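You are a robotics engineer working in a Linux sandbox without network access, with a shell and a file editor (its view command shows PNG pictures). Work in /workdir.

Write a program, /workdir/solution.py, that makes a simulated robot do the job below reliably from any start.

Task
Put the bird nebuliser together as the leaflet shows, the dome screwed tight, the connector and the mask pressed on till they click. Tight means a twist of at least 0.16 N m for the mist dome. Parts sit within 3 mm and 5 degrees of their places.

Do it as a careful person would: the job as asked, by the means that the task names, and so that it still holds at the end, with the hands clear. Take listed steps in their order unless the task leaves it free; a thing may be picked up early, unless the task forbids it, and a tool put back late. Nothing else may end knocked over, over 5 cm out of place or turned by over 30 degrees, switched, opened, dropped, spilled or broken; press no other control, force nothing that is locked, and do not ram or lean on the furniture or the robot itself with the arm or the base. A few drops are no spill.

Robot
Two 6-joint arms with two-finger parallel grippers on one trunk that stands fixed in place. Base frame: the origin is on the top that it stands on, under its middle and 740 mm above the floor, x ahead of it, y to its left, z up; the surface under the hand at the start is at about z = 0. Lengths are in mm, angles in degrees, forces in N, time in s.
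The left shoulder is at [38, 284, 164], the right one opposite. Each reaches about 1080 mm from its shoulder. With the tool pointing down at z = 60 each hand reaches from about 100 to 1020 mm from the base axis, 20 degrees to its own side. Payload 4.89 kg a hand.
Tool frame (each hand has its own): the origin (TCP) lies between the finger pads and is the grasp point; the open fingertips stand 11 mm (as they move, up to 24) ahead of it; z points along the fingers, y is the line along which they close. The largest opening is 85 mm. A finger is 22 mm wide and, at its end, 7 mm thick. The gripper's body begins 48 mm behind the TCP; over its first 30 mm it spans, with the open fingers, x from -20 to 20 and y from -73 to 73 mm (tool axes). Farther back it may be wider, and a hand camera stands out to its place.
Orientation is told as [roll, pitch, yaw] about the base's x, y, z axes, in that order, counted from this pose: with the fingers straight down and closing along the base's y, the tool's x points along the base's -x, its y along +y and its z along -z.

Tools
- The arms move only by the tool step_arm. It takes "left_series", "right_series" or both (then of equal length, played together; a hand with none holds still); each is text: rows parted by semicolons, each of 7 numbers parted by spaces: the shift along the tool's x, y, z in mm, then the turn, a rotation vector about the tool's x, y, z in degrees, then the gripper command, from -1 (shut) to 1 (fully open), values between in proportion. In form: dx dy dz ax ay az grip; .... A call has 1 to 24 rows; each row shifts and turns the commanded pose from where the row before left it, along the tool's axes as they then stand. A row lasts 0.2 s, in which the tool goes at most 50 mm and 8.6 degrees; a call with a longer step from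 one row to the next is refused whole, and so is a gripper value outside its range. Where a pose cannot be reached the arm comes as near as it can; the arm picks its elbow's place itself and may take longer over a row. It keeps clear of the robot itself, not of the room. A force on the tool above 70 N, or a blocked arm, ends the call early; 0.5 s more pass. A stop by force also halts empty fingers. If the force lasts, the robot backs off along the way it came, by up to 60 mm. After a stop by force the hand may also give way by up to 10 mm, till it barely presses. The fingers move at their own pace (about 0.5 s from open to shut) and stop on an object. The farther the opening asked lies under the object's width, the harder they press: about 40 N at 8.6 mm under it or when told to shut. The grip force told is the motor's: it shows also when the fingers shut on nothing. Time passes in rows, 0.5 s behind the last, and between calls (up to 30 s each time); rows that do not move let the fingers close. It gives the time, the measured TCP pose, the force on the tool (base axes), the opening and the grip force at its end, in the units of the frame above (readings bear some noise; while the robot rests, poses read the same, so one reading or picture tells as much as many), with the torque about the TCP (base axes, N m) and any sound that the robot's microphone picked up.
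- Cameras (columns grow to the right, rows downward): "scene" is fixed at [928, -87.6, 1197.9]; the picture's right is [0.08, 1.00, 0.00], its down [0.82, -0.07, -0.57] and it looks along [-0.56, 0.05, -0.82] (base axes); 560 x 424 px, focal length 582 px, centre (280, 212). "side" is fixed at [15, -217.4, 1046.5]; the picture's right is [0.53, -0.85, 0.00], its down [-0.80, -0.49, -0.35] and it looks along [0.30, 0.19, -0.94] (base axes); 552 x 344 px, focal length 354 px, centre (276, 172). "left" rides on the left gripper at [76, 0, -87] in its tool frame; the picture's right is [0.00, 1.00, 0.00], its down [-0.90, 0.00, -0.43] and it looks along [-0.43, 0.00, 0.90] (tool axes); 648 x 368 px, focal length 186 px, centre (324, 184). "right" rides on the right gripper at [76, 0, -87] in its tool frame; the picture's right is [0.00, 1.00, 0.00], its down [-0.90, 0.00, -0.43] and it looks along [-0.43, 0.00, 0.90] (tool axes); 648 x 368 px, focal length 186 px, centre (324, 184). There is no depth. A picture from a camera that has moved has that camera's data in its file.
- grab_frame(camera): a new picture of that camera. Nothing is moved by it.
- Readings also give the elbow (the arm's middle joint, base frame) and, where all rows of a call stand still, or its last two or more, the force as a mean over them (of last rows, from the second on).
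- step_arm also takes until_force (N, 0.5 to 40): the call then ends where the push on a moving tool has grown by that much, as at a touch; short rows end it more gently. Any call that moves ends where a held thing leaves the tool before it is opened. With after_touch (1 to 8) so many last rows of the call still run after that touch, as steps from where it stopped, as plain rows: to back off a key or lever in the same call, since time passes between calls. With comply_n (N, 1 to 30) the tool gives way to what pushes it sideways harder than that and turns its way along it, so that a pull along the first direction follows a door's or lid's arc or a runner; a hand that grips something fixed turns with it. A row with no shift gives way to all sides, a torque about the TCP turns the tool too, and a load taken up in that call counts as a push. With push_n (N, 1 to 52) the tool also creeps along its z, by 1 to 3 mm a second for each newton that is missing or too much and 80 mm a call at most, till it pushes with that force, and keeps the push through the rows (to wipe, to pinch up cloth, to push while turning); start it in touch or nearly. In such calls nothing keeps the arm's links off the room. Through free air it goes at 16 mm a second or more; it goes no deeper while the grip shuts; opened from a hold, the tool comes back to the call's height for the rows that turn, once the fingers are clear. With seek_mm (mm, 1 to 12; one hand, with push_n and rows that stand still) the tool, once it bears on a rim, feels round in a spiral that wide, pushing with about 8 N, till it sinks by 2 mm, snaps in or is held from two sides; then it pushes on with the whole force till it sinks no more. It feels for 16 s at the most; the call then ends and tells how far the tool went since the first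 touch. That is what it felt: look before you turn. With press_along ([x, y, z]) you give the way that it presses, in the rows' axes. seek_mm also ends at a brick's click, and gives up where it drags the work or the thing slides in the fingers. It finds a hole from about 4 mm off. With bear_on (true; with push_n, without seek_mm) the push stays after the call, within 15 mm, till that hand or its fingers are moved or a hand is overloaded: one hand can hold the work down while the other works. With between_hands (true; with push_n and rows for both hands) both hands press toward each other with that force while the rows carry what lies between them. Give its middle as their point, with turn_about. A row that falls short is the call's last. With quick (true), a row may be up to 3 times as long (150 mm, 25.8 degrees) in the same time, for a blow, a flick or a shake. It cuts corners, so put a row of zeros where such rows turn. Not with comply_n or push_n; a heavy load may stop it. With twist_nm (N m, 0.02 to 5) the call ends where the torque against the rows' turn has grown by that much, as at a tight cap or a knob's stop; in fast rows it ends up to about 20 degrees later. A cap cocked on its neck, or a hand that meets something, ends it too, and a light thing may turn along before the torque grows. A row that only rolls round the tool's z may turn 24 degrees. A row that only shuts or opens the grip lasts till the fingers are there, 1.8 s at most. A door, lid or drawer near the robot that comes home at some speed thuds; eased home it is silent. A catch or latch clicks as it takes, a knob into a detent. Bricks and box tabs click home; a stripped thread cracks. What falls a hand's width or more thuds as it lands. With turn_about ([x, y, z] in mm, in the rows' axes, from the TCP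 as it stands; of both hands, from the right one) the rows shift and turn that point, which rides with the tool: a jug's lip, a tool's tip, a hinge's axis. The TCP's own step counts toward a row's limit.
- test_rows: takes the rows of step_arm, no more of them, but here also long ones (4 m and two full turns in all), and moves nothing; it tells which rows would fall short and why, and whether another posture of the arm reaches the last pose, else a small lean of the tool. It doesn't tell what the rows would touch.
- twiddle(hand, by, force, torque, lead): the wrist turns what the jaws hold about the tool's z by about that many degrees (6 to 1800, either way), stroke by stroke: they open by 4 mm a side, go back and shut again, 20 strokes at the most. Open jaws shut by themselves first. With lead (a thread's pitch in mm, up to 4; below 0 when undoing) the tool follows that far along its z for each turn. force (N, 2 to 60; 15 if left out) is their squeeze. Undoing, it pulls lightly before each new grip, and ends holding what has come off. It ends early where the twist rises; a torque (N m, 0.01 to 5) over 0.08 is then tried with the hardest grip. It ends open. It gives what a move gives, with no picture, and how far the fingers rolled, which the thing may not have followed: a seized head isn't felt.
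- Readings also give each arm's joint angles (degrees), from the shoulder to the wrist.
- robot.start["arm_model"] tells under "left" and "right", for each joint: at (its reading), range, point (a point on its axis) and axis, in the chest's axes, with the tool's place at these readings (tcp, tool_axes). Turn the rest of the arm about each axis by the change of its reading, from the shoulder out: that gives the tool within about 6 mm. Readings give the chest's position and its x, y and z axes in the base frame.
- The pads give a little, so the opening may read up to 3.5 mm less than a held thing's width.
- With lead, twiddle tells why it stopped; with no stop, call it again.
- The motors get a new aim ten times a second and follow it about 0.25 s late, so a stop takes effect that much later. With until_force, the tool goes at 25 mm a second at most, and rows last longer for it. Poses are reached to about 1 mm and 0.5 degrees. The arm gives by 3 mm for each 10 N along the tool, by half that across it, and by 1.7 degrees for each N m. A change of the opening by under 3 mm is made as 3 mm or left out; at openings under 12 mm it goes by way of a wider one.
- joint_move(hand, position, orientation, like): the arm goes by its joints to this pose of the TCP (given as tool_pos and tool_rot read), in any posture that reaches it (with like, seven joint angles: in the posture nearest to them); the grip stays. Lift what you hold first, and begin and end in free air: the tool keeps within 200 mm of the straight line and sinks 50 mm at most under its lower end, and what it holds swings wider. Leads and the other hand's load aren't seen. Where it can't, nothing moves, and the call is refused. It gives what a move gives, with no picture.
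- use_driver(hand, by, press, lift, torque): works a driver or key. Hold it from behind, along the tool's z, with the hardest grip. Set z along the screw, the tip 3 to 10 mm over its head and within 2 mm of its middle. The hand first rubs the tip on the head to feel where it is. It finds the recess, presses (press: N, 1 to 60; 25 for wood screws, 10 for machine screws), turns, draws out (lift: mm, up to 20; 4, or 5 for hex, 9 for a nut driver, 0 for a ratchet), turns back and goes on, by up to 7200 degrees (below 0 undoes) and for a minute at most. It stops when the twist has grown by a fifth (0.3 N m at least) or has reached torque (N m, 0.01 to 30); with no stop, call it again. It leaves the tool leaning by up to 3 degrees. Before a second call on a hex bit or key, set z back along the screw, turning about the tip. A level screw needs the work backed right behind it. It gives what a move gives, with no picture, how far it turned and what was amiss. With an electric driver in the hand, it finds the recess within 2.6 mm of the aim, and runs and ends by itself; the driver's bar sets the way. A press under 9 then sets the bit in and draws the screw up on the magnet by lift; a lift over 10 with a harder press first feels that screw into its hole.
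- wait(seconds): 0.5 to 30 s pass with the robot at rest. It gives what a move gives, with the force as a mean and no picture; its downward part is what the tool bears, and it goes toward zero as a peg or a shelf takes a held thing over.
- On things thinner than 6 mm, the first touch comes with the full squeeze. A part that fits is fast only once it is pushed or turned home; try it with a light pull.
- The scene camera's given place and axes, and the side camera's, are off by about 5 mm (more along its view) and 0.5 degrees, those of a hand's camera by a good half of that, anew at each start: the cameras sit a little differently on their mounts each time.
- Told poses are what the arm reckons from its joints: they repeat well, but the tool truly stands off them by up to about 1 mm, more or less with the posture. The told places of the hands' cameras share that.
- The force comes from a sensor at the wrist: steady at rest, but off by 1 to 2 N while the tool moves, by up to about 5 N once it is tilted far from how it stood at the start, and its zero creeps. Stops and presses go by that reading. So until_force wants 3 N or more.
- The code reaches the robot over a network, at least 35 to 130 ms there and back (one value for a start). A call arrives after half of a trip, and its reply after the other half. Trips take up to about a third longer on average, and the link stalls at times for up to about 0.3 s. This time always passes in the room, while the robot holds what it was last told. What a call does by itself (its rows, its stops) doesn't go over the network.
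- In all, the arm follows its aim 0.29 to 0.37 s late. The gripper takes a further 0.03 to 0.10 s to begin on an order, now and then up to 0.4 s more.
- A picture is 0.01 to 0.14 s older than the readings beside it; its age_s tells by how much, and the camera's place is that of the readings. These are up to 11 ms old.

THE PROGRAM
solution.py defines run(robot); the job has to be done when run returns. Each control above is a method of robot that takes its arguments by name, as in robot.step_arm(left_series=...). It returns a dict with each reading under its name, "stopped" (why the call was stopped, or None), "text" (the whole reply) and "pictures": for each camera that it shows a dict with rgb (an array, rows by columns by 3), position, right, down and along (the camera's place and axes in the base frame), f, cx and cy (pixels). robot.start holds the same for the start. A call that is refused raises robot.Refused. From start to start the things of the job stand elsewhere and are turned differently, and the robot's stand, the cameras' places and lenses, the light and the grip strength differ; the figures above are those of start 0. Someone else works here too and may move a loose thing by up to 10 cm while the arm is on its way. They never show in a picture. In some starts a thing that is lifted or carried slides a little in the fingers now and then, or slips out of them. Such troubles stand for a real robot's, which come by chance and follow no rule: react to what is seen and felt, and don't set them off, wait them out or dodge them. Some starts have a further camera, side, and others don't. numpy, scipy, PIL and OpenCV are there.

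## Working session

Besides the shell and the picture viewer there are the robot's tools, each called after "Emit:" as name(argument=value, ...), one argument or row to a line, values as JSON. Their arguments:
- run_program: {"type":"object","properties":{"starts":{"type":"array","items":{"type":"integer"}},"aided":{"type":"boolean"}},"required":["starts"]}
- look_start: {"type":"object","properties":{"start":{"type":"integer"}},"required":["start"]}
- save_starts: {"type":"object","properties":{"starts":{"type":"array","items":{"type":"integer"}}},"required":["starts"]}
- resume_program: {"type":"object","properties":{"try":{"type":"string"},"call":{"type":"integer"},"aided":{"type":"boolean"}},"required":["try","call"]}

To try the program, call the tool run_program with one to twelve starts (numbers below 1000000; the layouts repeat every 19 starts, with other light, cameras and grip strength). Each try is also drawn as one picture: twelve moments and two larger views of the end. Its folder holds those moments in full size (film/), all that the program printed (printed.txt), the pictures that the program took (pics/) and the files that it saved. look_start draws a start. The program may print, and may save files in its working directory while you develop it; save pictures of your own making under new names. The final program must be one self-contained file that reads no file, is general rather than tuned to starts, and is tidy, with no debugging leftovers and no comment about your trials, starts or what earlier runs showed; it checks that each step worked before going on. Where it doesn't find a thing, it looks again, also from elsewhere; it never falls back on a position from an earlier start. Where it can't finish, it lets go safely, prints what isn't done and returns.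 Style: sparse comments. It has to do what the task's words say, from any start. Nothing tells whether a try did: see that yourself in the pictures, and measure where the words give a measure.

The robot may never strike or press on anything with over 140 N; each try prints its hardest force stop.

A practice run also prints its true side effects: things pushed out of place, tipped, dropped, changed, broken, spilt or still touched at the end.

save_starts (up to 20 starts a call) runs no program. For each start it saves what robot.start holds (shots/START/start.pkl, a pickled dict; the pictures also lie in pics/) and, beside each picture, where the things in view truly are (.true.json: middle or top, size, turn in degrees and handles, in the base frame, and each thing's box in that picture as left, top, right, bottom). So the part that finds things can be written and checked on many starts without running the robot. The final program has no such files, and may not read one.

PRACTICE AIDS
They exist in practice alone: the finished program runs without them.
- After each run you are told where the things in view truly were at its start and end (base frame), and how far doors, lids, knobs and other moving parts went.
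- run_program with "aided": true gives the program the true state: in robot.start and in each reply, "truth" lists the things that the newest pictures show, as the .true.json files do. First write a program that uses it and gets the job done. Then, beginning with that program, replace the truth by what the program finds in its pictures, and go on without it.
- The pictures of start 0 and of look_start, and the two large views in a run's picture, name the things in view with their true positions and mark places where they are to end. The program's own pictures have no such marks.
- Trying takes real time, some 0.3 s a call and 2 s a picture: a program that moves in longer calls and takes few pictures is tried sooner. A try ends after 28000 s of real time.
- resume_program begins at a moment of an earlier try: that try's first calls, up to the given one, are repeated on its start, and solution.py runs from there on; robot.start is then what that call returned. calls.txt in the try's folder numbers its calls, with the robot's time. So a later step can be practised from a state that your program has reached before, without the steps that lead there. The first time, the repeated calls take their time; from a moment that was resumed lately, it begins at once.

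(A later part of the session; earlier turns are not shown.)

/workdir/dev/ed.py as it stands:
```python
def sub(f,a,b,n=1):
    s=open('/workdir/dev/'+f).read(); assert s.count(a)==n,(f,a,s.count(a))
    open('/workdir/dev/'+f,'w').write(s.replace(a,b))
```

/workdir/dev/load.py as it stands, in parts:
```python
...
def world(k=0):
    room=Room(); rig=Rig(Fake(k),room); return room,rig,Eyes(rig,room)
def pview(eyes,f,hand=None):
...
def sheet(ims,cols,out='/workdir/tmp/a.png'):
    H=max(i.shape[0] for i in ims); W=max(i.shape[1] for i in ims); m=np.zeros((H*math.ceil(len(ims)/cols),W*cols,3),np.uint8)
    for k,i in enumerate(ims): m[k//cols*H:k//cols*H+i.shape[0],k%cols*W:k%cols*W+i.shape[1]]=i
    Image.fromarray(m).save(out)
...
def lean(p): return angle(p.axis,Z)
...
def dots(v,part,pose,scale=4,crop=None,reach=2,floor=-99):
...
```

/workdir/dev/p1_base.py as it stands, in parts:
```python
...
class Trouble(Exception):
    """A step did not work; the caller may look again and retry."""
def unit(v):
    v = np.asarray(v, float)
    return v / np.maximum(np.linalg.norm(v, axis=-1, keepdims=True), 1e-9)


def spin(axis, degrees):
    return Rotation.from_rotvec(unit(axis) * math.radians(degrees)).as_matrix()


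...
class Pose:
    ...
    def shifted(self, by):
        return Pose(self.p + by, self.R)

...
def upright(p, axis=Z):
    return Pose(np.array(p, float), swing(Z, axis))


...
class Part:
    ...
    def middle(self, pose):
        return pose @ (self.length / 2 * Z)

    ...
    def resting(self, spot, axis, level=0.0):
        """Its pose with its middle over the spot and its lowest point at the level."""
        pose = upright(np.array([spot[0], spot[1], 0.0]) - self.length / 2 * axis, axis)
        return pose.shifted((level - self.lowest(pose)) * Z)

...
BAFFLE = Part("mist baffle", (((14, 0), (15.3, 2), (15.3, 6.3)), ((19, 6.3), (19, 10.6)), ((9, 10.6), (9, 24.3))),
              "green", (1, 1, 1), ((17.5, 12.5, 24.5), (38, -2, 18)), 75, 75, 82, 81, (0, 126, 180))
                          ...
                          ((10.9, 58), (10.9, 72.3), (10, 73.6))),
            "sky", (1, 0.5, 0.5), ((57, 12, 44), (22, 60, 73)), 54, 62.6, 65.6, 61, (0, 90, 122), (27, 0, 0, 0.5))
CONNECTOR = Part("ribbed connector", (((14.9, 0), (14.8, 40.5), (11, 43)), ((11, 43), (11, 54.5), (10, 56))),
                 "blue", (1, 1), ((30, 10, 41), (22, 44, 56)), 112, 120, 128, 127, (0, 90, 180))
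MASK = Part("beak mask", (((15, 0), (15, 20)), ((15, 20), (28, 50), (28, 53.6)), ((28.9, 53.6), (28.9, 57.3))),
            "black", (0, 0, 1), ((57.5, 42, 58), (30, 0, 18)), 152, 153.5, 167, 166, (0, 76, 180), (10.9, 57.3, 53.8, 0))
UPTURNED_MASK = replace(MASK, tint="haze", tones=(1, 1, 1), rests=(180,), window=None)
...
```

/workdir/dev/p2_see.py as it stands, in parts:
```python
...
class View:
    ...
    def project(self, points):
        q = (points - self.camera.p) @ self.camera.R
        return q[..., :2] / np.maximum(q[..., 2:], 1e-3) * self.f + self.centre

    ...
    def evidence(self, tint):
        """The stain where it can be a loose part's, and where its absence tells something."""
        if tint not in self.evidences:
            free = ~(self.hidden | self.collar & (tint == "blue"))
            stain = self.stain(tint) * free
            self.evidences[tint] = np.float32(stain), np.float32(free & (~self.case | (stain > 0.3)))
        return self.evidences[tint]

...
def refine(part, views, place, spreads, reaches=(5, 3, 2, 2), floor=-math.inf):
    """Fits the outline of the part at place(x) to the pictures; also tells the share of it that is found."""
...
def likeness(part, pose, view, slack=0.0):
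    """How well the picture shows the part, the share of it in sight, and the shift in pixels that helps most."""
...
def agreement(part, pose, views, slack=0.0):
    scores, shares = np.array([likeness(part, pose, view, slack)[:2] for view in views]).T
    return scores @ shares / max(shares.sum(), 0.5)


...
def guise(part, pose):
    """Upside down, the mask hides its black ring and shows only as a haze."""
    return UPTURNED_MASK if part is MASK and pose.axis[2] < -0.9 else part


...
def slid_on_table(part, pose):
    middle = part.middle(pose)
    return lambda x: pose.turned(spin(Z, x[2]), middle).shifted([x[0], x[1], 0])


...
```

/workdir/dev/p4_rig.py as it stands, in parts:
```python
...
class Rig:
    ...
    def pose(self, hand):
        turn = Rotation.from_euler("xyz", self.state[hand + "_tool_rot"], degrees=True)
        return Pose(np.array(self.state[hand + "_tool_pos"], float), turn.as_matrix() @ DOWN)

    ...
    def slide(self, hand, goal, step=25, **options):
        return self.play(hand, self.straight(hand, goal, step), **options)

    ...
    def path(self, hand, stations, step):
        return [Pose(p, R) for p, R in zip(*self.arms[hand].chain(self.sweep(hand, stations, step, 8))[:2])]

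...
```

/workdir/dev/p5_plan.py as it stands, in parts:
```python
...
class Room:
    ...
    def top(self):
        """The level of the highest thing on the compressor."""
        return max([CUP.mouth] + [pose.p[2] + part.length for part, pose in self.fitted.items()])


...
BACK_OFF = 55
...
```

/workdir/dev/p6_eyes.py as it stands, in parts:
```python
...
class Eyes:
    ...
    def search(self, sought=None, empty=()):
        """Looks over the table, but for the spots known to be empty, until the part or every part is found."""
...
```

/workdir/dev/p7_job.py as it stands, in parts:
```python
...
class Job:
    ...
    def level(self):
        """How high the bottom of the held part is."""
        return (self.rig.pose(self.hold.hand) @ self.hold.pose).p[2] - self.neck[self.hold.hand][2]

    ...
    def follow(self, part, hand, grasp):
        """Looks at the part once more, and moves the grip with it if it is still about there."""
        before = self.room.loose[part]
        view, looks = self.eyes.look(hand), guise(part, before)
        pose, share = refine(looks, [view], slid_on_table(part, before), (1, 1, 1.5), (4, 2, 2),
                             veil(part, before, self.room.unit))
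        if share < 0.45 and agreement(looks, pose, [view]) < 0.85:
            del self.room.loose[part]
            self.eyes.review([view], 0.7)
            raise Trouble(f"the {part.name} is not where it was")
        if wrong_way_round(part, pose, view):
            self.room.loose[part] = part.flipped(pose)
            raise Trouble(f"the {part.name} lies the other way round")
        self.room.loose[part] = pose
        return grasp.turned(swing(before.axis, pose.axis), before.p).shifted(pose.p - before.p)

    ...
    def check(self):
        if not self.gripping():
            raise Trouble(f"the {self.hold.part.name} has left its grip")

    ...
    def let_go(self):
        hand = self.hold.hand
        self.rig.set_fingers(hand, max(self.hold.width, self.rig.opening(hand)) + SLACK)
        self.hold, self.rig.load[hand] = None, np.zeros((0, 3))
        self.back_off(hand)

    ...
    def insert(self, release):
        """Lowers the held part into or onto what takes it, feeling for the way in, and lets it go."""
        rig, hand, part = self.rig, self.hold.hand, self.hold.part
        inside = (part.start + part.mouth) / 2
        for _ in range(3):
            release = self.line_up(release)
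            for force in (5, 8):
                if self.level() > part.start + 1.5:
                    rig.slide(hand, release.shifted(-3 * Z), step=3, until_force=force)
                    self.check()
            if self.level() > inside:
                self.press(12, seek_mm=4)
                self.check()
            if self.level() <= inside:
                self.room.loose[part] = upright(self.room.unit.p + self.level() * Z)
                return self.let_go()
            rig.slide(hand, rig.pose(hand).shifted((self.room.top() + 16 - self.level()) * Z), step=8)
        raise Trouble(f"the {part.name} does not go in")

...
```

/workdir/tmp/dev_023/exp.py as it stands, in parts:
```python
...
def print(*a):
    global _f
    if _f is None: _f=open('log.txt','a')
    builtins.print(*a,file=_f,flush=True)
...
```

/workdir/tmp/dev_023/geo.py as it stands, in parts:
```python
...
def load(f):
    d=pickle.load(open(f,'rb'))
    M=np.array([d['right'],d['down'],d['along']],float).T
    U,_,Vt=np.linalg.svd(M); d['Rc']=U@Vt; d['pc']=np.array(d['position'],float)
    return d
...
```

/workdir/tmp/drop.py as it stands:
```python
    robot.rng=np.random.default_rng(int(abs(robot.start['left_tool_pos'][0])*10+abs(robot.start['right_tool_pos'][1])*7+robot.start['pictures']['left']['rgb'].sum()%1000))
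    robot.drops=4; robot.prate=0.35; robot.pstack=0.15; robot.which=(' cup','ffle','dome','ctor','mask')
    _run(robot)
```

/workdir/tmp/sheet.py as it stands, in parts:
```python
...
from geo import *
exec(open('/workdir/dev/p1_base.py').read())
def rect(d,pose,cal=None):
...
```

```bash
cd /workdir && cat > tmp/t2.py <<'E'
exec(open('/workdir/dev/load.py').read())
import re
room,rig,eyes=world(); ims=[]
for k in (72,76,79,83):
    L=open('/workdir/runs/029_start%d/log.txt'%k).read().split('\n'); pic=None; n=0
    for l in L:
        m=re.search(r'pic (v\d+)',l)
        if m: pic=m.group(1)
        m=re.match(r'\s+follow (k mask|baffle) (\S+) ',l)
        if m and float(m.group(2))<0.45 and n<2+(k==79):
            part=MASK if 'mask' in m.group(1) else BAFFLE; n+=1
            v=pview(eyes,'/workdir/runs/029_start%d/%s.pkl'%(k,pic)); p=room.loose[part]; g=guise(part,p); print(k,pic,m.group(2),likeness(g,p,v),agreement(g,p,[v]))
            ims.append(dots(v,g,p,scale=2)); c=v.project(part.middle(p)); s=np.uint8(255*v.evidence(g.tint)[0]); s=np.dstack([s,s,np.uint8(v.hidden*120)])
            ims.append(cv2.resize(cv2.warpAffine(s,np.float32([[1,0,80-c[0]],[0,1,80-c[1]]]),(160,160)),None,fx=2,fy=2))
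sheet(ims[:16],4)
E
python3 tmp/t2.py
```

```text
72 v072 0.39 (0.9011789560317993, 0.8015555739402771, array([0, 0])) 0.9011789560317993
72 v073 0.31 (0.7812052369117737, 0.41350653767585754, array([0, 0])) 0.6460669454592711
76 v070 0.29 (0.8214473128318787, 0.5567081570625305, array([0, 0])) 0.8214473128318787
76 v078 0.26 (0.8261117935180664, 0.5685425996780396, array([0, 0])) 0.8261117935180664
79 v056 0.36 (0.8194104433059692, 0.5111727118492126, array([0, 0])) 0.8194104433059692
79 v065 0.17 (0.8250043392181396, 0.5192880630493164, array([0, 0])) 0.8250043392181396
79 v074 0.20 (0.8122323751449585, 0.4852272868156433, array([0, 0])) 0.7882346233108279
83 v020 0.43 (0.8406064510345459, 0.960770845413208, array([0, 0])) 0.8406064510345459
83 v028 0.23 (0.8507933616638184, 0.9705780148506165, array([0, 0])) 0.8507933616638184
```

View /workdir/tmp/a.png

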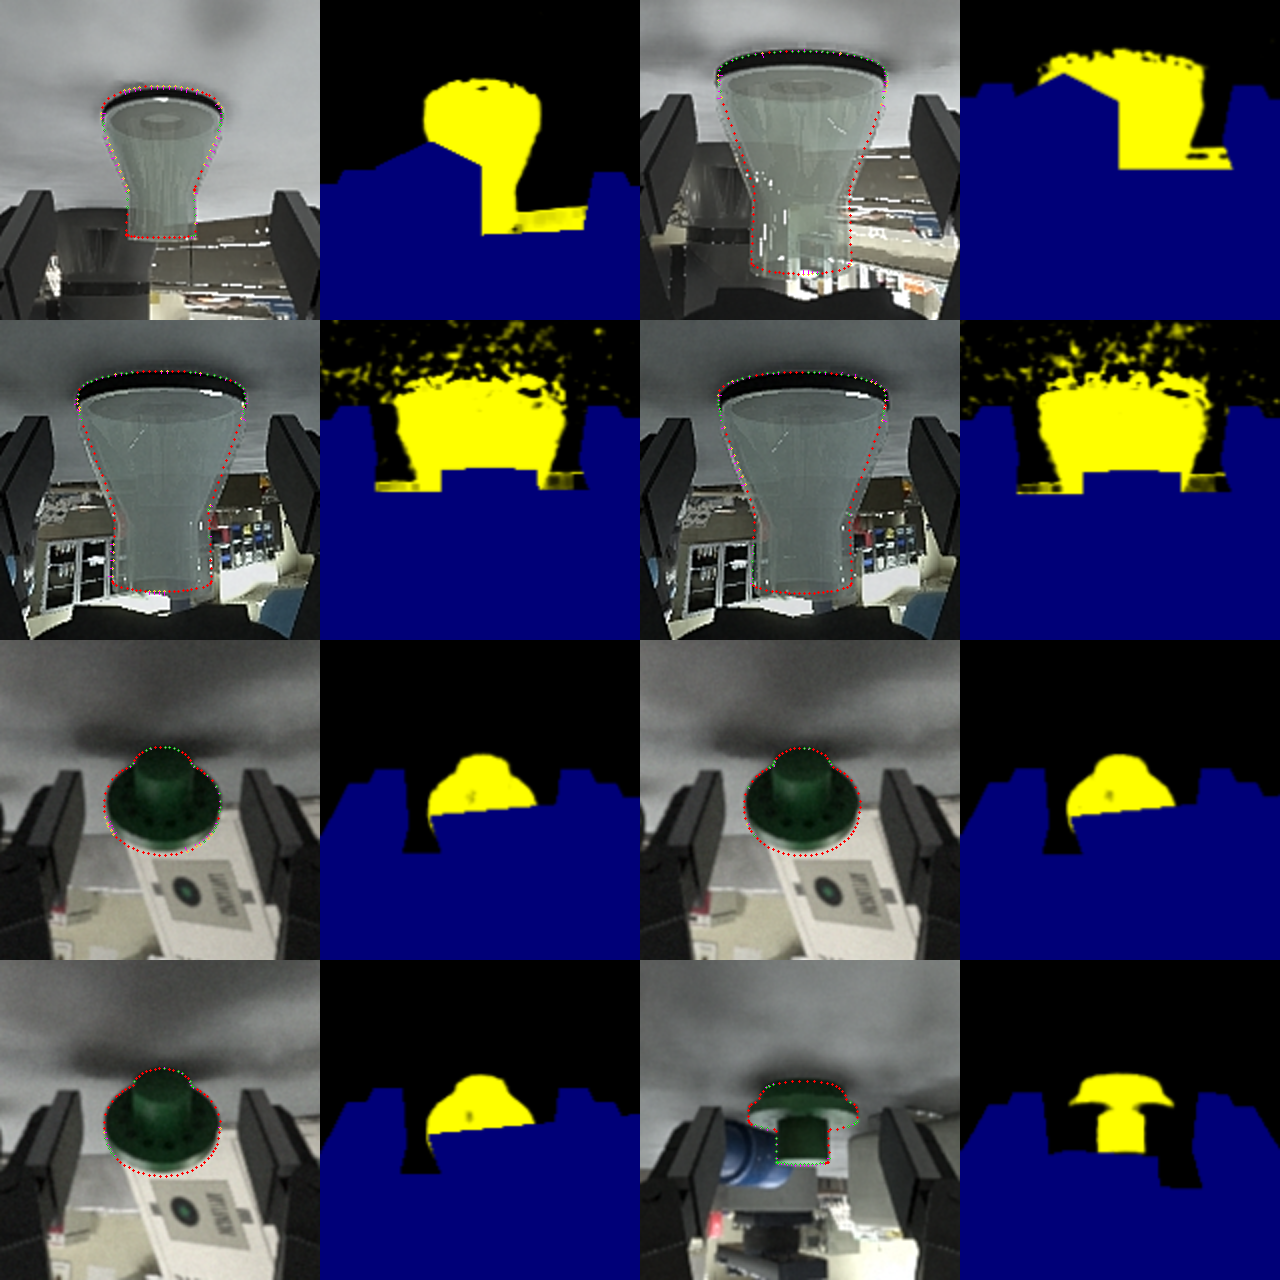

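```bash
cd /workdir && cat > tmp/t2.py <<'E'
exec(open('/workdir/dev/load.py').read())
import re
room,rig,eyes=world(); V=[]
for d in sorted(glob.glob('/workdir/runs/02[89]_*')):
    pic=None; n=0
    for l in open(d+'/log.txt'):
        m=re.search(r'pic (v\d+)',l)
        if m: pic=m.group(1)
        m=re.match(r'\s+follow k mask (\S+) .* lean (0\.0|76\.0) .*TRUE',l)
        if m and float(m.group(1))>0.35:
            v=pview(eyes,'%s/%s.pkl'%(d,pic)); V.append((v,room.loose[MASK]))
up=[x for x in V if lean(x[1])<1][::3]; ly=[x for x in V if lean(x[1])>1][::2]; print(len(up),len(ly))
def mk(lo,hi,r,w,wl): return replace(MASK,bands=(((15,0),(15,20)),((15,20),(28,50),(28,lo)),((r,lo),(r,hi))),window=(w,hi,wl,0))
def ev(P,L=76):
    o=[]
    for S,l in ((up,0),(ly,L)):
        sh=[];er=[]
        for v,p in S:
            q=P.resting(MASK.middle(p),spin(np.cross(Z,p.axis)+1e-9*X,l)@Z); q,s=refine(P,[v],slid_on_table(P,q),(3,3,3),(4,2,2)); sh.append(s)
            er.append((P.middle(q)-v.truth['beak mask']['centre'])@unit((P.middle(q)-v.camera.p)*[1,1,0]))
        o+=[np.mean(sh),np.min(sh),np.mean(er)]
    return np.round(o,2)
for a in [(53.6,57.3,28.9,10.9,53.8),(53,58.5,28.9,10.9,53.2),(53.5,59,28.9,10.9,53.7),(53.5,59,29.2,11,54.5),(53,59,28.9,10.9,54),(54,59,28.9,11,54),(54,59,29.3,11,55),(54,59.5,29.3,11,54)]:
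    print(a,ev(mk(*a),76),ev(mk(*a),74)[3:],flush=True)
E
python3 tmp/t2.py
```

```text
15 19
(53.6, 57.3, 28.9, 10.9, 53.8) [0.84 0.57 1.16 0.88 0.65 0.6 ] [0.99 0.93 0.09]
(53, 58.5, 28.9, 10.9, 53.2) [0.85 0.5  1.53 0.96 0.88 0.48] [ 0.99  0.93 -0.16]
(53.5, 59, 28.9, 10.9, 53.7) [0.86 0.43 0.25 0.96 0.87 0.63] [ 0.99  0.92 -0.09]
(53.5, 59, 29.2, 11, 54.5) [0.84 0.44 0.35 0.99 0.92 0.42] [ 0.88  0.65 -0.02]
(53, 59, 28.9, 10.9, 54) [0.84 0.5  1.1  0.98 0.92 0.44] [0.93 0.74 0.01]
(54, 59, 28.9, 11, 54) [ 0.85  0.43 -0.61  0.95  0.85  0.77] [0.99 0.93 0.02]
(54, 59, 29.3, 11, 55) [ 0.81  0.42 -0.49  0.98  0.93  0.56] [ 0.86  0.64 -0.04]
(54, 59.5, 29.3, 11, 54) [ 0.79  0.42 -0.62  0.97  0.91  0.42] [ 0.92  0.73 -0.14]
```

```bash
cd /workdir && cat > tmp/t.py <<'E'
import sys; sys.path.insert(0,'/workdir/dev')
from ed import sub
sub('p1_base.py','''((15, 20), (28, 50), (28, 53.6)), ((28.9, 53.6), (28.9, 57.3))),
            "black", (0, 0, 1), ((57.5, 42, 58), (30, 0, 18)), 152, 153.5, 167, 166, (0, 76, 180), (10.9, 57.3, 53.8, 0))''','''((15, 20), (28, 50), (28, 53.6)), ((28.9, 53.6), (28.9, 59))),
            "black", (0, 0, 1), ((57.5, 42, 59), (30, 0, 18)), 151.7, 152.8, 166, 166, (0, 74.5, 180), (10.9, 59, 53.8, 0))''')
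sub('p1_base.py','54, 62.6, 65.6, 61,','54, 62.6, 69, 61,')
sub('p7_job.py','''agreement(looks, pose, [view]) < 0.85:''','''likeness(looks, pose, view)[0] < 0.75:''')
sub('p7_job.py','''        del self.room.loose[part]
        rig.slide(hand, rig.pose(hand).shifted(BACK_OFF * Z), step=15)
        self.check()
''','''        before = self.room.loose.pop(part)
        if not self.lift(BACK_OFF):
            self.room.loose[part], self.fastenings = before, 1
            self.let_go()
            raise Trouble(f"the {part.name} is stuck")

    def lift(self, by):
        """Raises the held part, unless it has caught on something; tells whether it came."""
        rig, hand = self.rig, self.hold.hand
        at = rig.pose(hand)
        if rig.slide(hand, at.shifted(12 * Z), step=2.5, until_force=20):
            rig.slide(hand, at, step=3)
            return False
        rig.slide(hand, at.shifted(by * Z), step=15)
        self.check()
        return True
''')
sub('p7_job.py','''            if self.level() <= inside:
                self.room.loose[part] = upright(self.room.unit.p + self.level() * Z)
                return self.let_go()
            rig.slide(hand, rig.pose(hand).shifted((self.room.top() + 16 - self.level()) * Z), step=8)
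''','''            if self.level() <= inside or not self.lift(self.room.top() + 16 - self.level()):
                self.room.loose[part] = upright(self.room.unit.p + self.level() * Z)
                return self.let_go()
''')
E
python3 tmp/t.py; sed -i 's/(76,/(74.5,/g' tmp/mischief.py; python3 dev/build.py tmp/drop.py; grep -B12 "has shifted" runs/029_start75/log.txt | cut -c1-200
```

```text
1695 lines
#449 pic v083 right
    follow t dome 0.90 shift [ 0.42 -0.01  0.  ] [167.05 -50.46  29.4 ] lean 90.0 dir -155 TRUE [167.0, -50.0, 29.0] tilt 90 yaw -155.0 z [0.0, 57.0]
#450 t553 step r  [151.5, -57.9, 75.6] [-0.1, 29.9, -154.9] F [1.1, 0.1, 1.7] w 73.3 0.0  
#451 t555 step r {'until_force': 6} [171.9, -48.4, 36.8] [-0.1, 29.9, -154.9] F [0.6, -0.3, 1.4] w 73.3 0.1  
#453 pic v084 right
    follow t dome 0.85 shift [0.32 0.18 0.  ] [167.37 -50.29  29.4 ] lean 90.0 dir -155 TRUE [167.0, -50.0, 29.0] tilt 90 yaw -155.0 z [0.0, 57.0]
#454 t558 step r  [171.8, -48.4, 37.3] [-0.2, 30.0, -154.9] F [0.74, -0.98, 4.22] w 57.0 48.1  
#455 t560 step r  [171.5, -48.6, 92.0] [-0.1, 30.0, -154.9] F [0.8, -0.2, 0.7] w 57.0 48.7  
#457 t565 step r  [301.7, -31.1, 196.9] [-35.7, -45.4, 63.1] F [1.8, -1.7, 3.1] w 56.3 45.5  
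#458 t567 step r  [320.0, -42.1, 148.5] [-0.7, -60.1, 15.7] F [1.8, -2.0, 4.1] w 56.0 44.9  
#460 pic v085 right
    in_hand t dome moved [ 0.63  0.14 -3.9 ] turn 6.0 share 0.86 -> [327.92 -40.12 154.23] lean 5.9 dir 19 TRUE [328.0, -40.0, 154.0] tilt 7 yaw -156.0 z [114.0, 195.0] (0.1s)
>>> Trying again: the mist dome has shifted in the fingers. [620s]
```

Emit:
run_program(
  starts=[84,85,86,87,88,89,90,91,92,93,94,95],
  aided=true,
)

```text
start 84: the program ran to its end; ended at 741 s after 511 calls; force stops 0; side effects: none; picture: runs/030_start84/film.png
truly, at the start (base frame, mm): medicine cup middle [432.0, 297.0, 16.0], turned 123.0 degrees; mist baffle middle [358.0, -86.0, 13.0], turned 86.0 degrees; mist dome middle [434.0, 14.0, 29.0], turned 70.0 degrees; ribbed connector middle [434.0, 174.0, 15.0], turned 173.0 degrees; beak mask middle [424.0, -291.0, 30.0], turned 71.0 degrees; leaflet middle [611.0, 40.0, 133.0], turned -91.0 degrees
truly, at the end (base frame, mm): medicine cup middle [328.0, 60.0, 66.0], turned 91.0 degrees; mist baffle middle [327.0, 59.0, 88.0], turned -5.0 degrees; mist dome middle [328.0, 60.0, 91.0], turned 122.0 degrees; ribbed connector middle [328.0, 60.0, 140.0], turned 18.0 degrees; beak mask middle [328.0, 60.0, 181.0], turned 118.0 degrees
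The medicine cup is in place.
Trying again: the held thing left the tool.
Trying again: the held thing left the tool.
The mist baffle is in place.
Trying again: the held thing left the tool.
Trying again: the held thing left the tool.
The mist dome is in place.
The ribbed connector is in place.
The beak mask is in place.

start 85: the program ran to its end; ended at 283 s after 227 calls; force stops 0; side effects: neb cup is still touched; picture: runs/030_start85/film.png
truly, at the start (base frame, mm): medicine cup middle [290.0, 195.0, 16.0], turned -48.0 degrees; mist baffle middle [287.0, -238.0, 13.0], turned 120.0 degrees; mist dome middle [79.0, -130.0, 29.0], turned -123.0 degrees; ribbed connector middle [132.0, 218.0, 15.0], turned 5.0 degrees; beak mask middle [446.0, -315.0, 30.0], turned 164.0 degrees; leaflet middle [466.0, 141.0, 133.0], turned -94.0 degrees
truly, at the end (base frame, mm): medicine cup middle [172.0, 435.0, 19.0], turned 167.0 degrees; mist baffle middle [287.0, -238.0, 13.0], turned 120.0 degrees; mist dome middle [79.0, -130.0, 29.0], turned -123.0 degrees; ribbed connector middle [132.0, 218.0, 15.0], turned 5.0 degrees; beak mask middle [446.0, -315.0, 30.0], turned 164.0 degrees
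Trying again: the medicine cup is not where it was.
Trying again: stopped in row 5 (left hand): the held thing left the tool.
Trying again: the held thing left the tool.
Trying again: no hand can get at the medicine cup.
Trying again: no hand can get at the medicine cup.
Trying again: no hand can get at the medicine cup.
Trying again: no hand can get at the medicine cup.
Trying again: no hand can get at the medicine cup.
Stopped: no hand can get at the medicine cup.
Not fitted: medicine cup, mist baffle, mist dome, ribbed connector, beak mask

start 86: the program ran to its end; ended at 633 s after 437 calls; force stops 0; side effects: none; picture: runs/030_start86/film.png
truly, at the start (base frame, mm): medicine cup middle [425.0, 146.0, 16.0], turned -85.0 degrees; mist baffle middle [111.0, 1.0, 13.0], turned 52.0 degrees; mist dome middle [322.0, -186.0, 29.0], turned -163.0 degrees; ribbed connector middle [197.0, 105.0, 15.0], turned -50.0 degrees; beak mask middle [205.0, -312.0, 30.0], turned -58.0 degrees; leaflet middle [606.0, 118.0, 133.0], turned -98.0 degrees
truly, at the end (base frame, mm): medicine cup middle [328.0, 10.0, 66.0], turned -130.0 degrees; mist baffle middle [328.0, 11.0, 88.0], turned 92.0 degrees; mist dome middle [328.0, 10.0, 91.0], turned -175.0 degrees; ribbed connector middle [328.0, 10.0, 140.0], turned 145.0 degrees; beak mask middle [328.0, 10.0, 181.0], turned 139.0 degrees
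The medicine cup is in place.
Trying again: the mist baffle is not where it was.
Trying again: the held thing left the tool.
The mist baffle is in place.
Trying again: the held thing left the tool.
Trying again: the held thing left the tool.
The mist dome is in place.
The ribbed connector is in place.
Trying again: the held thing left the tool.
The beak mask is in place.

start 87: the program ran to its end; ended at 909 s after 649 calls; force stops 0; side effects: none; picture: runs/030_start87/film.png
truly, at the start (base frame, mm): medicine cup middle [340.0, 379.0, 16.0], turned -95.0 degrees; mist baffle middle [117.0, -130.0, 13.0], turned -126.0 degrees; mist dome middle [83.0, 96.0, 29.0], turned 111.0 degrees; ribbed connector middle [204.0, 298.0, 15.0], turned -179.0 degrees; beak mask middle [290.0, -22.0, 30.0], turned -20.0 degrees; leaflet middle [516.0, 42.0, 133.0], turned -81.0 degrees; leaflet middle [848.0, 60.0, 133.0], turned 90.0 degrees
truly, at the end (base frame, mm): medicine cup middle [228.0, 60.0, 66.0], turned 35.0 degrees; mist baffle middle [229.0, 60.0, 88.0], turned -118.0 degrees; mist dome middle [228.0, 60.0, 91.0], turned 22.0 degrees; ribbed connector middle [150.0, 372.0, 15.0], turned 7.0 degrees; beak mask middle [290.0, -22.0, 30.0], turned -20.0 degrees
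Trying again: stopped in row 7 (left hand): the held thing left the tool.
Trying again: stopped in row 3 (left hand): the held thing left the tool.
Trying again: the medicine cup is not where it was.
Trying again: the held thing left the tool.
Trying again: stopped in row 6 (right hand): the held thing left the tool.
The medicine cup is in place.
Trying again: the held thing left the tool.
Trying again: the mist baffle has left its grip.
Trying again: the held thing left the tool.
The mist baffle is in place.
Trying again: the held thing left the tool.
The mist dome is in place.
Trying again: no hand can get at the ribbed connector.
Trying again: no hand can get at the ribbed connector.
Trying again: no hand can get at the ribbed connector.
Trying again: no hand can get at the ribbed connector.
Trying again: no hand can get at the ribbed connector.
Stopped: no hand can get at the ribbed connector.
Not fitted: ribbed connector, beak mask

start 88: the program ran to its end; ended at 601 s after 438 calls; force stops 0; side effects: none; picture: runs/030_start88/film.png
truly, at the start (base frame, mm): medicine cup middle [435.0, 290.0, 16.0], turned -164.0 degrees; mist baffle middle [546.0, -81.0, 13.0], turned -3.0 degrees; mist dome middle [229.0, 9.0, 29.0], turned -27.0 degrees; ribbed connector middle [179.0, 357.0, 15.0], turned -164.0 degrees; beak mask middle [388.0, -47.0, 30.0], turned -88.0 degrees; leaflet middle [593.0, 219.0, 133.0], turned -91.0 degrees
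truly, at the end (base frame, mm): medicine cup middle [328.0, 110.0, 66.0], turned 124.0 degrees; mist baffle middle [328.0, 110.0, 88.0], turned 25.0 degrees; mist dome middle [328.0, 110.0, 91.0], turned -34.0 degrees; ribbed connector middle [328.0, 110.0, 140.0], turned 128.0 degrees; beak mask middle [328.0, 110.0, 181.0], turned -81.0 degrees
Trying again: the medicine cup is not where it was.
The medicine cup is in place.
The mist baffle is in place.
Trying again: the held thing left the tool.
The mist dome is in place.
Trying again: the held thing left the tool.
The ribbed connector is in place.
Trying again: the held thing left the tool.
The beak mask is in place.

start 89: the program ran to its end; ended at 952 s after 651 calls; force stops 0; side effects: none; picture: runs/030_start89/film.png
truly, at the start (base frame, mm): medicine cup middle [309.0, -116.0, 16.0], turned 54.0 degrees; mist baffle middle [98.0, -278.0, 13.0], turned 102.0 degrees; mist dome middle [87.0, -150.0, 29.0], turned -99.0 degrees; ribbed connector middle [82.0, 101.0, 15.0], turned 0.0 degrees; beak mask middle [283.0, -246.0, 30.0], turned 147.0 degrees; leaflet middle [493.0, -148.0, 133.0], turned -92.0 degrees; leaflet middle [848.0, -40.0, 133.0], turned 90.0 degrees
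truly, at the end (base frame, mm): medicine cup middle [228.0, -40.0, 66.0], turned -19.0 degrees; mist dome middle [228.0, -40.0, 91.0], turned 125.0 degrees; ribbed connector middle [228.0, -40.0, 140.0], turned 130.0 degrees; beak mask middle [228.0, -40.0, 181.0], turned 178.0 degrees
Trying again: the held thing left the tool.
Trying again: the held thing left the tool.
The medicine cup is in place.
Trying again: the held thing left the tool.
Trying again: the held thing left the tool.
The mist baffle is in place.
The mist dome is in place.
The ribbed connector is in place.
The beak mask is in place.

start 90: the program ran to its end; ended at 717 s after 493 calls; force stops 0; side effects: none; picture: runs/030_start90/film.png
truly, at the start (base frame, mm): medicine cup middle [424.0, 174.0, 16.0], turned -148.0 degrees; mist baffle middle [206.0, 138.0, 13.0], turned -130.0 degrees; mist dome middle [419.0, -78.0, 29.0], turned 157.0 degrees; ribbed connector middle [151.0, 270.0, 15.0], turned 36.0 degrees; beak mask middle [305.0, -83.0, 30.0], turned 163.0 degrees; leaflet middle [612.0, 103.0, 133.0], turned -84.0 degrees
truly, at the end (base frame, mm): medicine cup middle [328.0, 60.0, 66.0], turned 170.0 degrees; mist baffle middle [328.0, 61.0, 88.0], turned -115.0 degrees; mist dome middle [328.0, 60.0, 91.0], turned -133.0 degrees; ribbed connector middle [328.0, 60.0, 140.0], turned 154.0 degrees; beak mask middle [328.0, 60.0, 181.0], turned -157.0 degrees
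The medicine cup is in place.
The mist baffle is in place.
The mist dome is in place.
The ribbed connector is in place.
Trying again: the held thing left the tool.
Trying again: the held thing left the tool.
Trying again: the beak mask is not where it was.
Trying again: the beak mask is not where it was.
The beak mask is in place.

start 91: the program ran to its end; ended at 629 s after 456 calls; force stops 0; side effects: none; picture: runs/030_start91/film.png
truly, at the start (base frame, mm): medicine cup middle [345.0, 277.0, 16.0], turned -101.0 degrees; mist baffle middle [216.0, -140.0, 13.0], turned -129.0 degrees; mist dome middle [415.0, -67.0, 29.0], turned -85.0 degrees; ribbed connector middle [261.0, 245.0, 15.0], turned 101.0 degrees; beak mask middle [433.0, 49.0, 30.0], turned -76.0 degrees; leaflet middle [619.0, 47.0, 133.0], turned -97.0 degrees
truly, at the end (base frame, mm): medicine cup middle [328.0, 60.0, 66.0], turned -58.0 degrees; mist baffle middle [328.0, 61.0, 88.0], turned -164.0 degrees; mist dome middle [328.0, 60.0, 91.0], turned -133.0 degrees; ribbed connector middle [328.0, 60.0, 140.0], turned 145.0 degrees; beak mask middle [328.0, 60.0, 181.0], turned 56.0 degrees
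Trying again: the held thing left the tool.
The medicine cup is in place.
Trying again: the held thing left the tool.
Trying again: the held thing left the tool.
Trying again: the held thing left the tool.
The mist baffle is in place.
The mist dome is in place.
The ribbed connector is in place.
The beak mask is in place.

start 92: the program ran to its end; ended at 440 s after 291 calls; force stops 0; side effects: none; picture: runs/030_start92/film.png
truly, at the start (base frame, mm): medicine cup middle [284.0, -96.0, 16.0], turned 90.0 degrees; mist baffle middle [109.0, -48.0, 13.0], turned -110.0 degrees; mist dome middle [264.0, -190.0, 29.0], turned 107.0 degrees; ribbed connector middle [253.0, 389.0, 15.0], turned 14.0 degrees; beak mask middle [317.0, -314.0, 30.0], turned 52.0 degrees; leaflet middle [470.0, 31.0, 133.0], turned -91.0 degrees; leaflet middle [848.0, 10.0, 133.0], turned 90.0 degrees
truly, at the end (base frame, mm): medicine cup middle [228.0, 10.0, 66.0], turned 162.0 degrees; mist baffle middle [228.0, 10.0, 88.0], turned 145.0 degrees; mist dome middle [228.0, 10.0, 91.0], turned -128.0 degrees; ribbed connector middle [228.0, 10.0, 140.0], turned 137.0 degrees; beak mask middle [228.0, 10.0, 181.0], turned 106.0 degrees
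Trying again: the medicine cup is not where it was.
The medicine cup is in place.
The mist baffle is in place.
The mist dome is in place.
The ribbed connector is in place.
The beak mask is in place.

start 93: the program ran to its end; ended at 2214 s after 2010 calls; force stops 0; side effects: neb tube on the floor; picture: runs/030_start93/film.png
truly, at the start (base frame, mm): medicine cup middle [91.0, 189.0, 16.0], turned -76.0 degrees; mist baffle middle [85.0, 48.0, 13.0], turned -57.0 degrees; mist dome middle [166.0, -158.0, 29.0], turned 26.0 degrees; ribbed connector middle [169.0, 232.0, 15.0], turned 63.0 degrees; beak mask middle [308.0, -91.0, 30.0], turned -61.0 degrees; leaflet middle [471.0, 61.0, 133.0], turned -90.0 degrees; leaflet middle [848.0, 10.0, 133.0], turned 90.0 degrees
truly, at the end (base frame, mm): medicine cup middle [228.0, 10.0, 66.0], turned -177.0 degrees; mist baffle middle [229.0, 9.0, 88.0], turned 74.0 degrees; mist dome middle [228.0, 10.0, 91.0], turned -134.0 degrees; ribbed connector middle [906.0, 1480.0, -725.0], turned 147.0 degrees; beak mask middle [308.0, -91.0, 30.0], turned -61.0 degrees
The medicine cup is in place.
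Trying again: the mist baffle is not where it was.
Trying again: the held thing left the tool.
The mist baffle is in place.
The mist dome is in place.
Trying again: the fingers missed the ribbed connector.
Trying again: the held thing left the tool.
Trying again: the held thing left the tool.
Trying again: the held thing left the tool.
Trying again: the ribbed connector is not to be seen.
Trying again: the ribbed connector is not to be seen.
Trying again: the ribbed connector is not to be seen.
Trying again: the ribbed connector is not to be seen.
Trying again: the ribbed connector is not to be seen.
Stopped: the ribbed connector is not to be seen.
Not fitted: ribbed connector, beak mask

start 94: the program ran to its end; ended at 630 s after 443 calls; force stops 0; side effects: none; picture: runs/030_start94/film.png
truly, at the start (base frame, mm): medicine cup middle [227.0, 122.0, 16.0], turned 32.0 degrees; mist baffle middle [440.0, -41.0, 13.0], turned 124.0 degrees; mist dome middle [167.0, -50.0, 29.0], turned -155.0 degrees; ribbed connector middle [421.0, 269.0, 15.0], turned -81.0 degrees; beak mask middle [369.0, -339.0, 30.0], turned -109.0 degrees; leaflet middle [619.0, 8.0, 133.0], turned -97.0 degrees
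truly, at the end (base frame, mm): medicine cup middle [328.0, -40.0, 66.0], turned 17.0 degrees; mist baffle middle [329.0, -41.0, 88.0], turned 95.0 degrees; mist dome middle [328.0, -40.0, 91.0], turned -163.0 degrees; ribbed connector middle [328.0, -40.0, 140.0], turned -29.0 degrees; beak mask middle [328.0, -40.0, 181.0], turned -65.0 degrees
Trying again: the held thing left the tool.
The medicine cup is in place.
The mist baffle is in place.
The mist dome is in place.
Trying again: the held thing left the tool.
Trying again: the held thing left the tool.
Trying again: the held thing left the tool.
The ribbed connector is in place.
The beak mask is in place.

start 95: the program ran to its end; ended at 652 s after 443 calls; force stops 0; side effects: none; picture: runs/030_start95/film.png
truly, at the start (base frame, mm): medicine cup middle [428.0, 89.0, 16.0], turned 155.0 degrees; mist baffle middle [244.0, -172.0, 13.0], turned 22.0 degrees; mist dome middle [127.0, -14.0, 29.0], turned 129.0 degrees; ribbed connector middle [307.0, 281.0, 15.0], turned 25.0 degrees; beak mask middle [410.0, -330.0, 30.0], turned -117.0 degrees; leaflet middle [582.0, -63.0, 133.0], turned -91.0 degrees
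truly, at the end (base frame, mm): medicine cup middle [328.0, -40.0, 66.0], turned -163.0 degrees; mist baffle middle [327.0, -40.0, 88.0], turned 36.0 degrees; mist dome middle [328.0, -40.0, 91.0], turned -25.0 degrees; ribbed connector middle [328.0, -40.0, 140.0], turned 134.0 degrees; beak mask middle [328.0, -40.0, 181.0], turned -71.0 degrees
Trying again: the held thing left the tool.
Trying again: the held thing left the tool.
The medicine cup is in place.
The mist baffle is in place.
Trying again: the held thing left the tool.
The mist dome is in place.
Trying again: the held thing left the tool.
The ribbed connector is in place.
The beak mask is in place.
```

```bash
cd /workdir; grep -E ">>>|!!!|sits|baffle.*TRUE|level" runs/030_start89/log.txt | cut -c1-210 | tail -42; ls runs/030_start89/film
```

```text
    follow baffle 1.00 shift [-0.12 -0.46  0.  ] [  98.26 -278.12   12.15] lean 0.0 dir 0 TRUE [98.0, -278.0, 13.0] tilt 0 yaw 102.0 z [0.0, 25.0]
    follow baffle 0.98 shift [0.02 0.01 0.  ] [  98.28 -278.12   12.15] lean 0.0 dir 0 TRUE [98.0, -278.0, 13.0] tilt 0 yaw 102.0 z [0.0, 25.0]
!!! dropped mist baffle at [99.0, -272.5, 65.2] [0.0, -25.1, -105.0] 0.0
>>> Trying again: the held thing left the tool. [413s]
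    identify baffle 0.70 [ 116.27 -255.71   12.15] lean 0.0 dir 0 TRUE [103.0, -256.0, 13.0] tilt 0 yaw 103.0 z [0.0, 25.0] (1.2s)
    identify baffle 1.00 [ 103.43 -255.55   12.15] lean 0.0 dir 0 TRUE [103.0, -256.0, 13.0] tilt 0 yaw 103.0 z [0.0, 25.0] (0.4s)
    sits ne cup True off [-0.16  0.08 -0.1 ] lean 0.5 share 1.00 TRUE [228.0, -40.0, 66.0] tilt 0 yaw -19.0 z [50.0, 82.0] (7.9s)
    follow baffle 1.00 shift [-0.13 -0.82  0.  ] [ 103.3  -256.37   12.15] lean 0.0 dir 0 TRUE [103.0, -256.0, 13.0] tilt 0 yaw 103.0 z [0.0, 25.0]
    follow baffle 0.98 shift [ 0.19 -0.18  0.  ] [ 103.49 -256.54   12.15] lean 0.0 dir 0 TRUE [103.0, -256.0, 13.0] tilt 0 yaw 103.0 z [0.0, 25.0]
!!! dropped mist baffle at [159.5, -145.0, 177.2] [-0.6, -14.1, -25.9] 0.0
>>> Trying again: the held thing left the tool. [472s]
    identify baffle 0.72 [ 148.08 -130.25   12.15] lean 180.0 dir 80 TRUE [139.0, -130.0, 13.0] tilt 180 yaw -37.0 z [0.0, 25.0] (0.9s)
    identify baffle 0.95 [ 138.71 -129.73   12.15] lean 180.0 dir 88 TRUE [139.0, -130.0, 13.0] tilt 180 yaw -37.0 z [0.0, 25.0] (0.4s)
    sits ne cup True off [0.06 0.06 0.05] lean 0.4 share 1.00 TRUE [228.0, -40.0, 66.0] tilt 0 yaw -19.0 z [50.0, 82.0] (4.9s)
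    follow baffle 1.00 shift [ 0.24 -1.87  0.  ] [ 138.96 -131.6    12.15] lean 180.0 dir 88 TRUE [139.0, -130.0, 13.0] tilt 180 yaw -37.0 z [0.0, 25.0]
    follow baffle 0.71 shift [-0.15  0.22  0.  ] [ 138.81 -131.38   12.15] lean 180.0 dir 88 TRUE [139.0, -130.0, 13.0] tilt 180 yaw -37.0 z [0.0, 25.0]
    identify baffle 0.95 [287.11 195.19  14.46] lean 126.0 dir -145 TRUE [286.0, 195.0, 14.0] tilt 127 yaw -161.0 z [-11.0, 39.0] (0.3s)
    sits ne cup True off [ 0.   -0.17 -0.29] lean 0.7 share 1.00 TRUE [228.0, -40.0, 66.0] tilt 0 yaw -19.0 z [50.0, 82.0] (5.8s)
    follow baffle 0.77 shift [0.71 0.84 0.  ] [287.81 196.03  14.46] lean 126.0 dir -144 TRUE [286.0, 195.0, 14.0] tilt 127 yaw -161.0 z [-11.0, 39.0]
    follow baffle 0.66 shift [-0.89 -0.19  0.  ] [286.92 195.83  14.46] lean 126.0 dir -144 TRUE [286.0, 195.0, 14.0] tilt 127 yaw -161.0 z [-11.0, 39.0]
    identify baffle 1.00 [308.   201.94  12.15] lean 0.0 dir 0 TRUE [307.0, 201.0, 13.0] tilt 0 yaw 24.0 z [0.0, 25.0] (0.3s)
    sits ne cup True off [-0.17 -0.04 -0.11] lean 1.2 share 1.00 TRUE [228.0, -40.0, 66.0] tilt 0 yaw -19.0 z [50.0, 82.0] (3.8s)
    follow baffle 1.00 shift [-0.95  0.76  0.  ] [307.05 202.7   12.15] lean 0.0 dir 0 TRUE [307.0, 201.0, 13.0] tilt 0 yaw 24.0 z [0.0, 25.0]
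    follow baffle 0.98 shift [-0.06 -0.43  0.  ] [306.99 202.26  12.15] lean 0.0 dir 0 TRUE [307.0, 201.0, 13.0] tilt 0 yaw 24.0 z [0.0, 25.0]
    in_hand baffle moved [ 0.09 -0.05  0.35] turn -0.7 share 1.00 -> [227.27 -39.35 112.4 ] lean 0.7 dir -125 TRUE [227.0, -40.0, 113.0] tilt 0 yaw -6.0 z [101.0, 126.0] (0.1s)
    level 90.6 (0.0s)
    level 73.9 (0.0s)
    sits baffle True off [-0.04  0.31 -1.81] lean 0.5 share 1.00 TRUE [227.0, -40.0, 88.0] tilt 0 yaw -6.0 z [75.0, 100.0] (0.0s)
>>> The mist baffle is in place. [632s]
    level 108.2 (0.0s)
    level 62.6 (0.0s)
    sits t dome True off [ 0.02 -0.41 -1.32] lean 1.5 share 0.75 TRUE [228.0, -40.0, 91.0] tilt 0 yaw 125.0 z [54.0, 128.0] (4.2s)
>>> The mist dome is in place. [827s]
    level 137.2 (0.0s)
    level 122.2 (0.0s)
    level 121.8 (0.0s)
    sits nector True off [-0.63 -0.28 -0.21] lean 0.8 share 1.00 TRUE [228.0, -40.0, 140.0] tilt 1 yaw 130.0 z [111.0, 168.0] (3.8s)
>>> The ribbed connector is in place. [883s]
    level 176.1 (0.0s)
    level 152.1 (0.0s)
    sits k mask True off [-0.08 -0.09 -0.68] lean 0.8 share 0.99 TRUE [228.0, -40.0, 181.0] tilt 0 yaw 178.0 z [152.0, 211.0] (3.9s)
>>> The beak mask is in place. [941s]
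00_0s.png
01_36s.png
02_71s.png
03_110s.png
04_163s.png
05_227s.png
06_281s.png
07_390s.png
08_538s.png
09_671s.png
10_847s.png
11_952s.png
```

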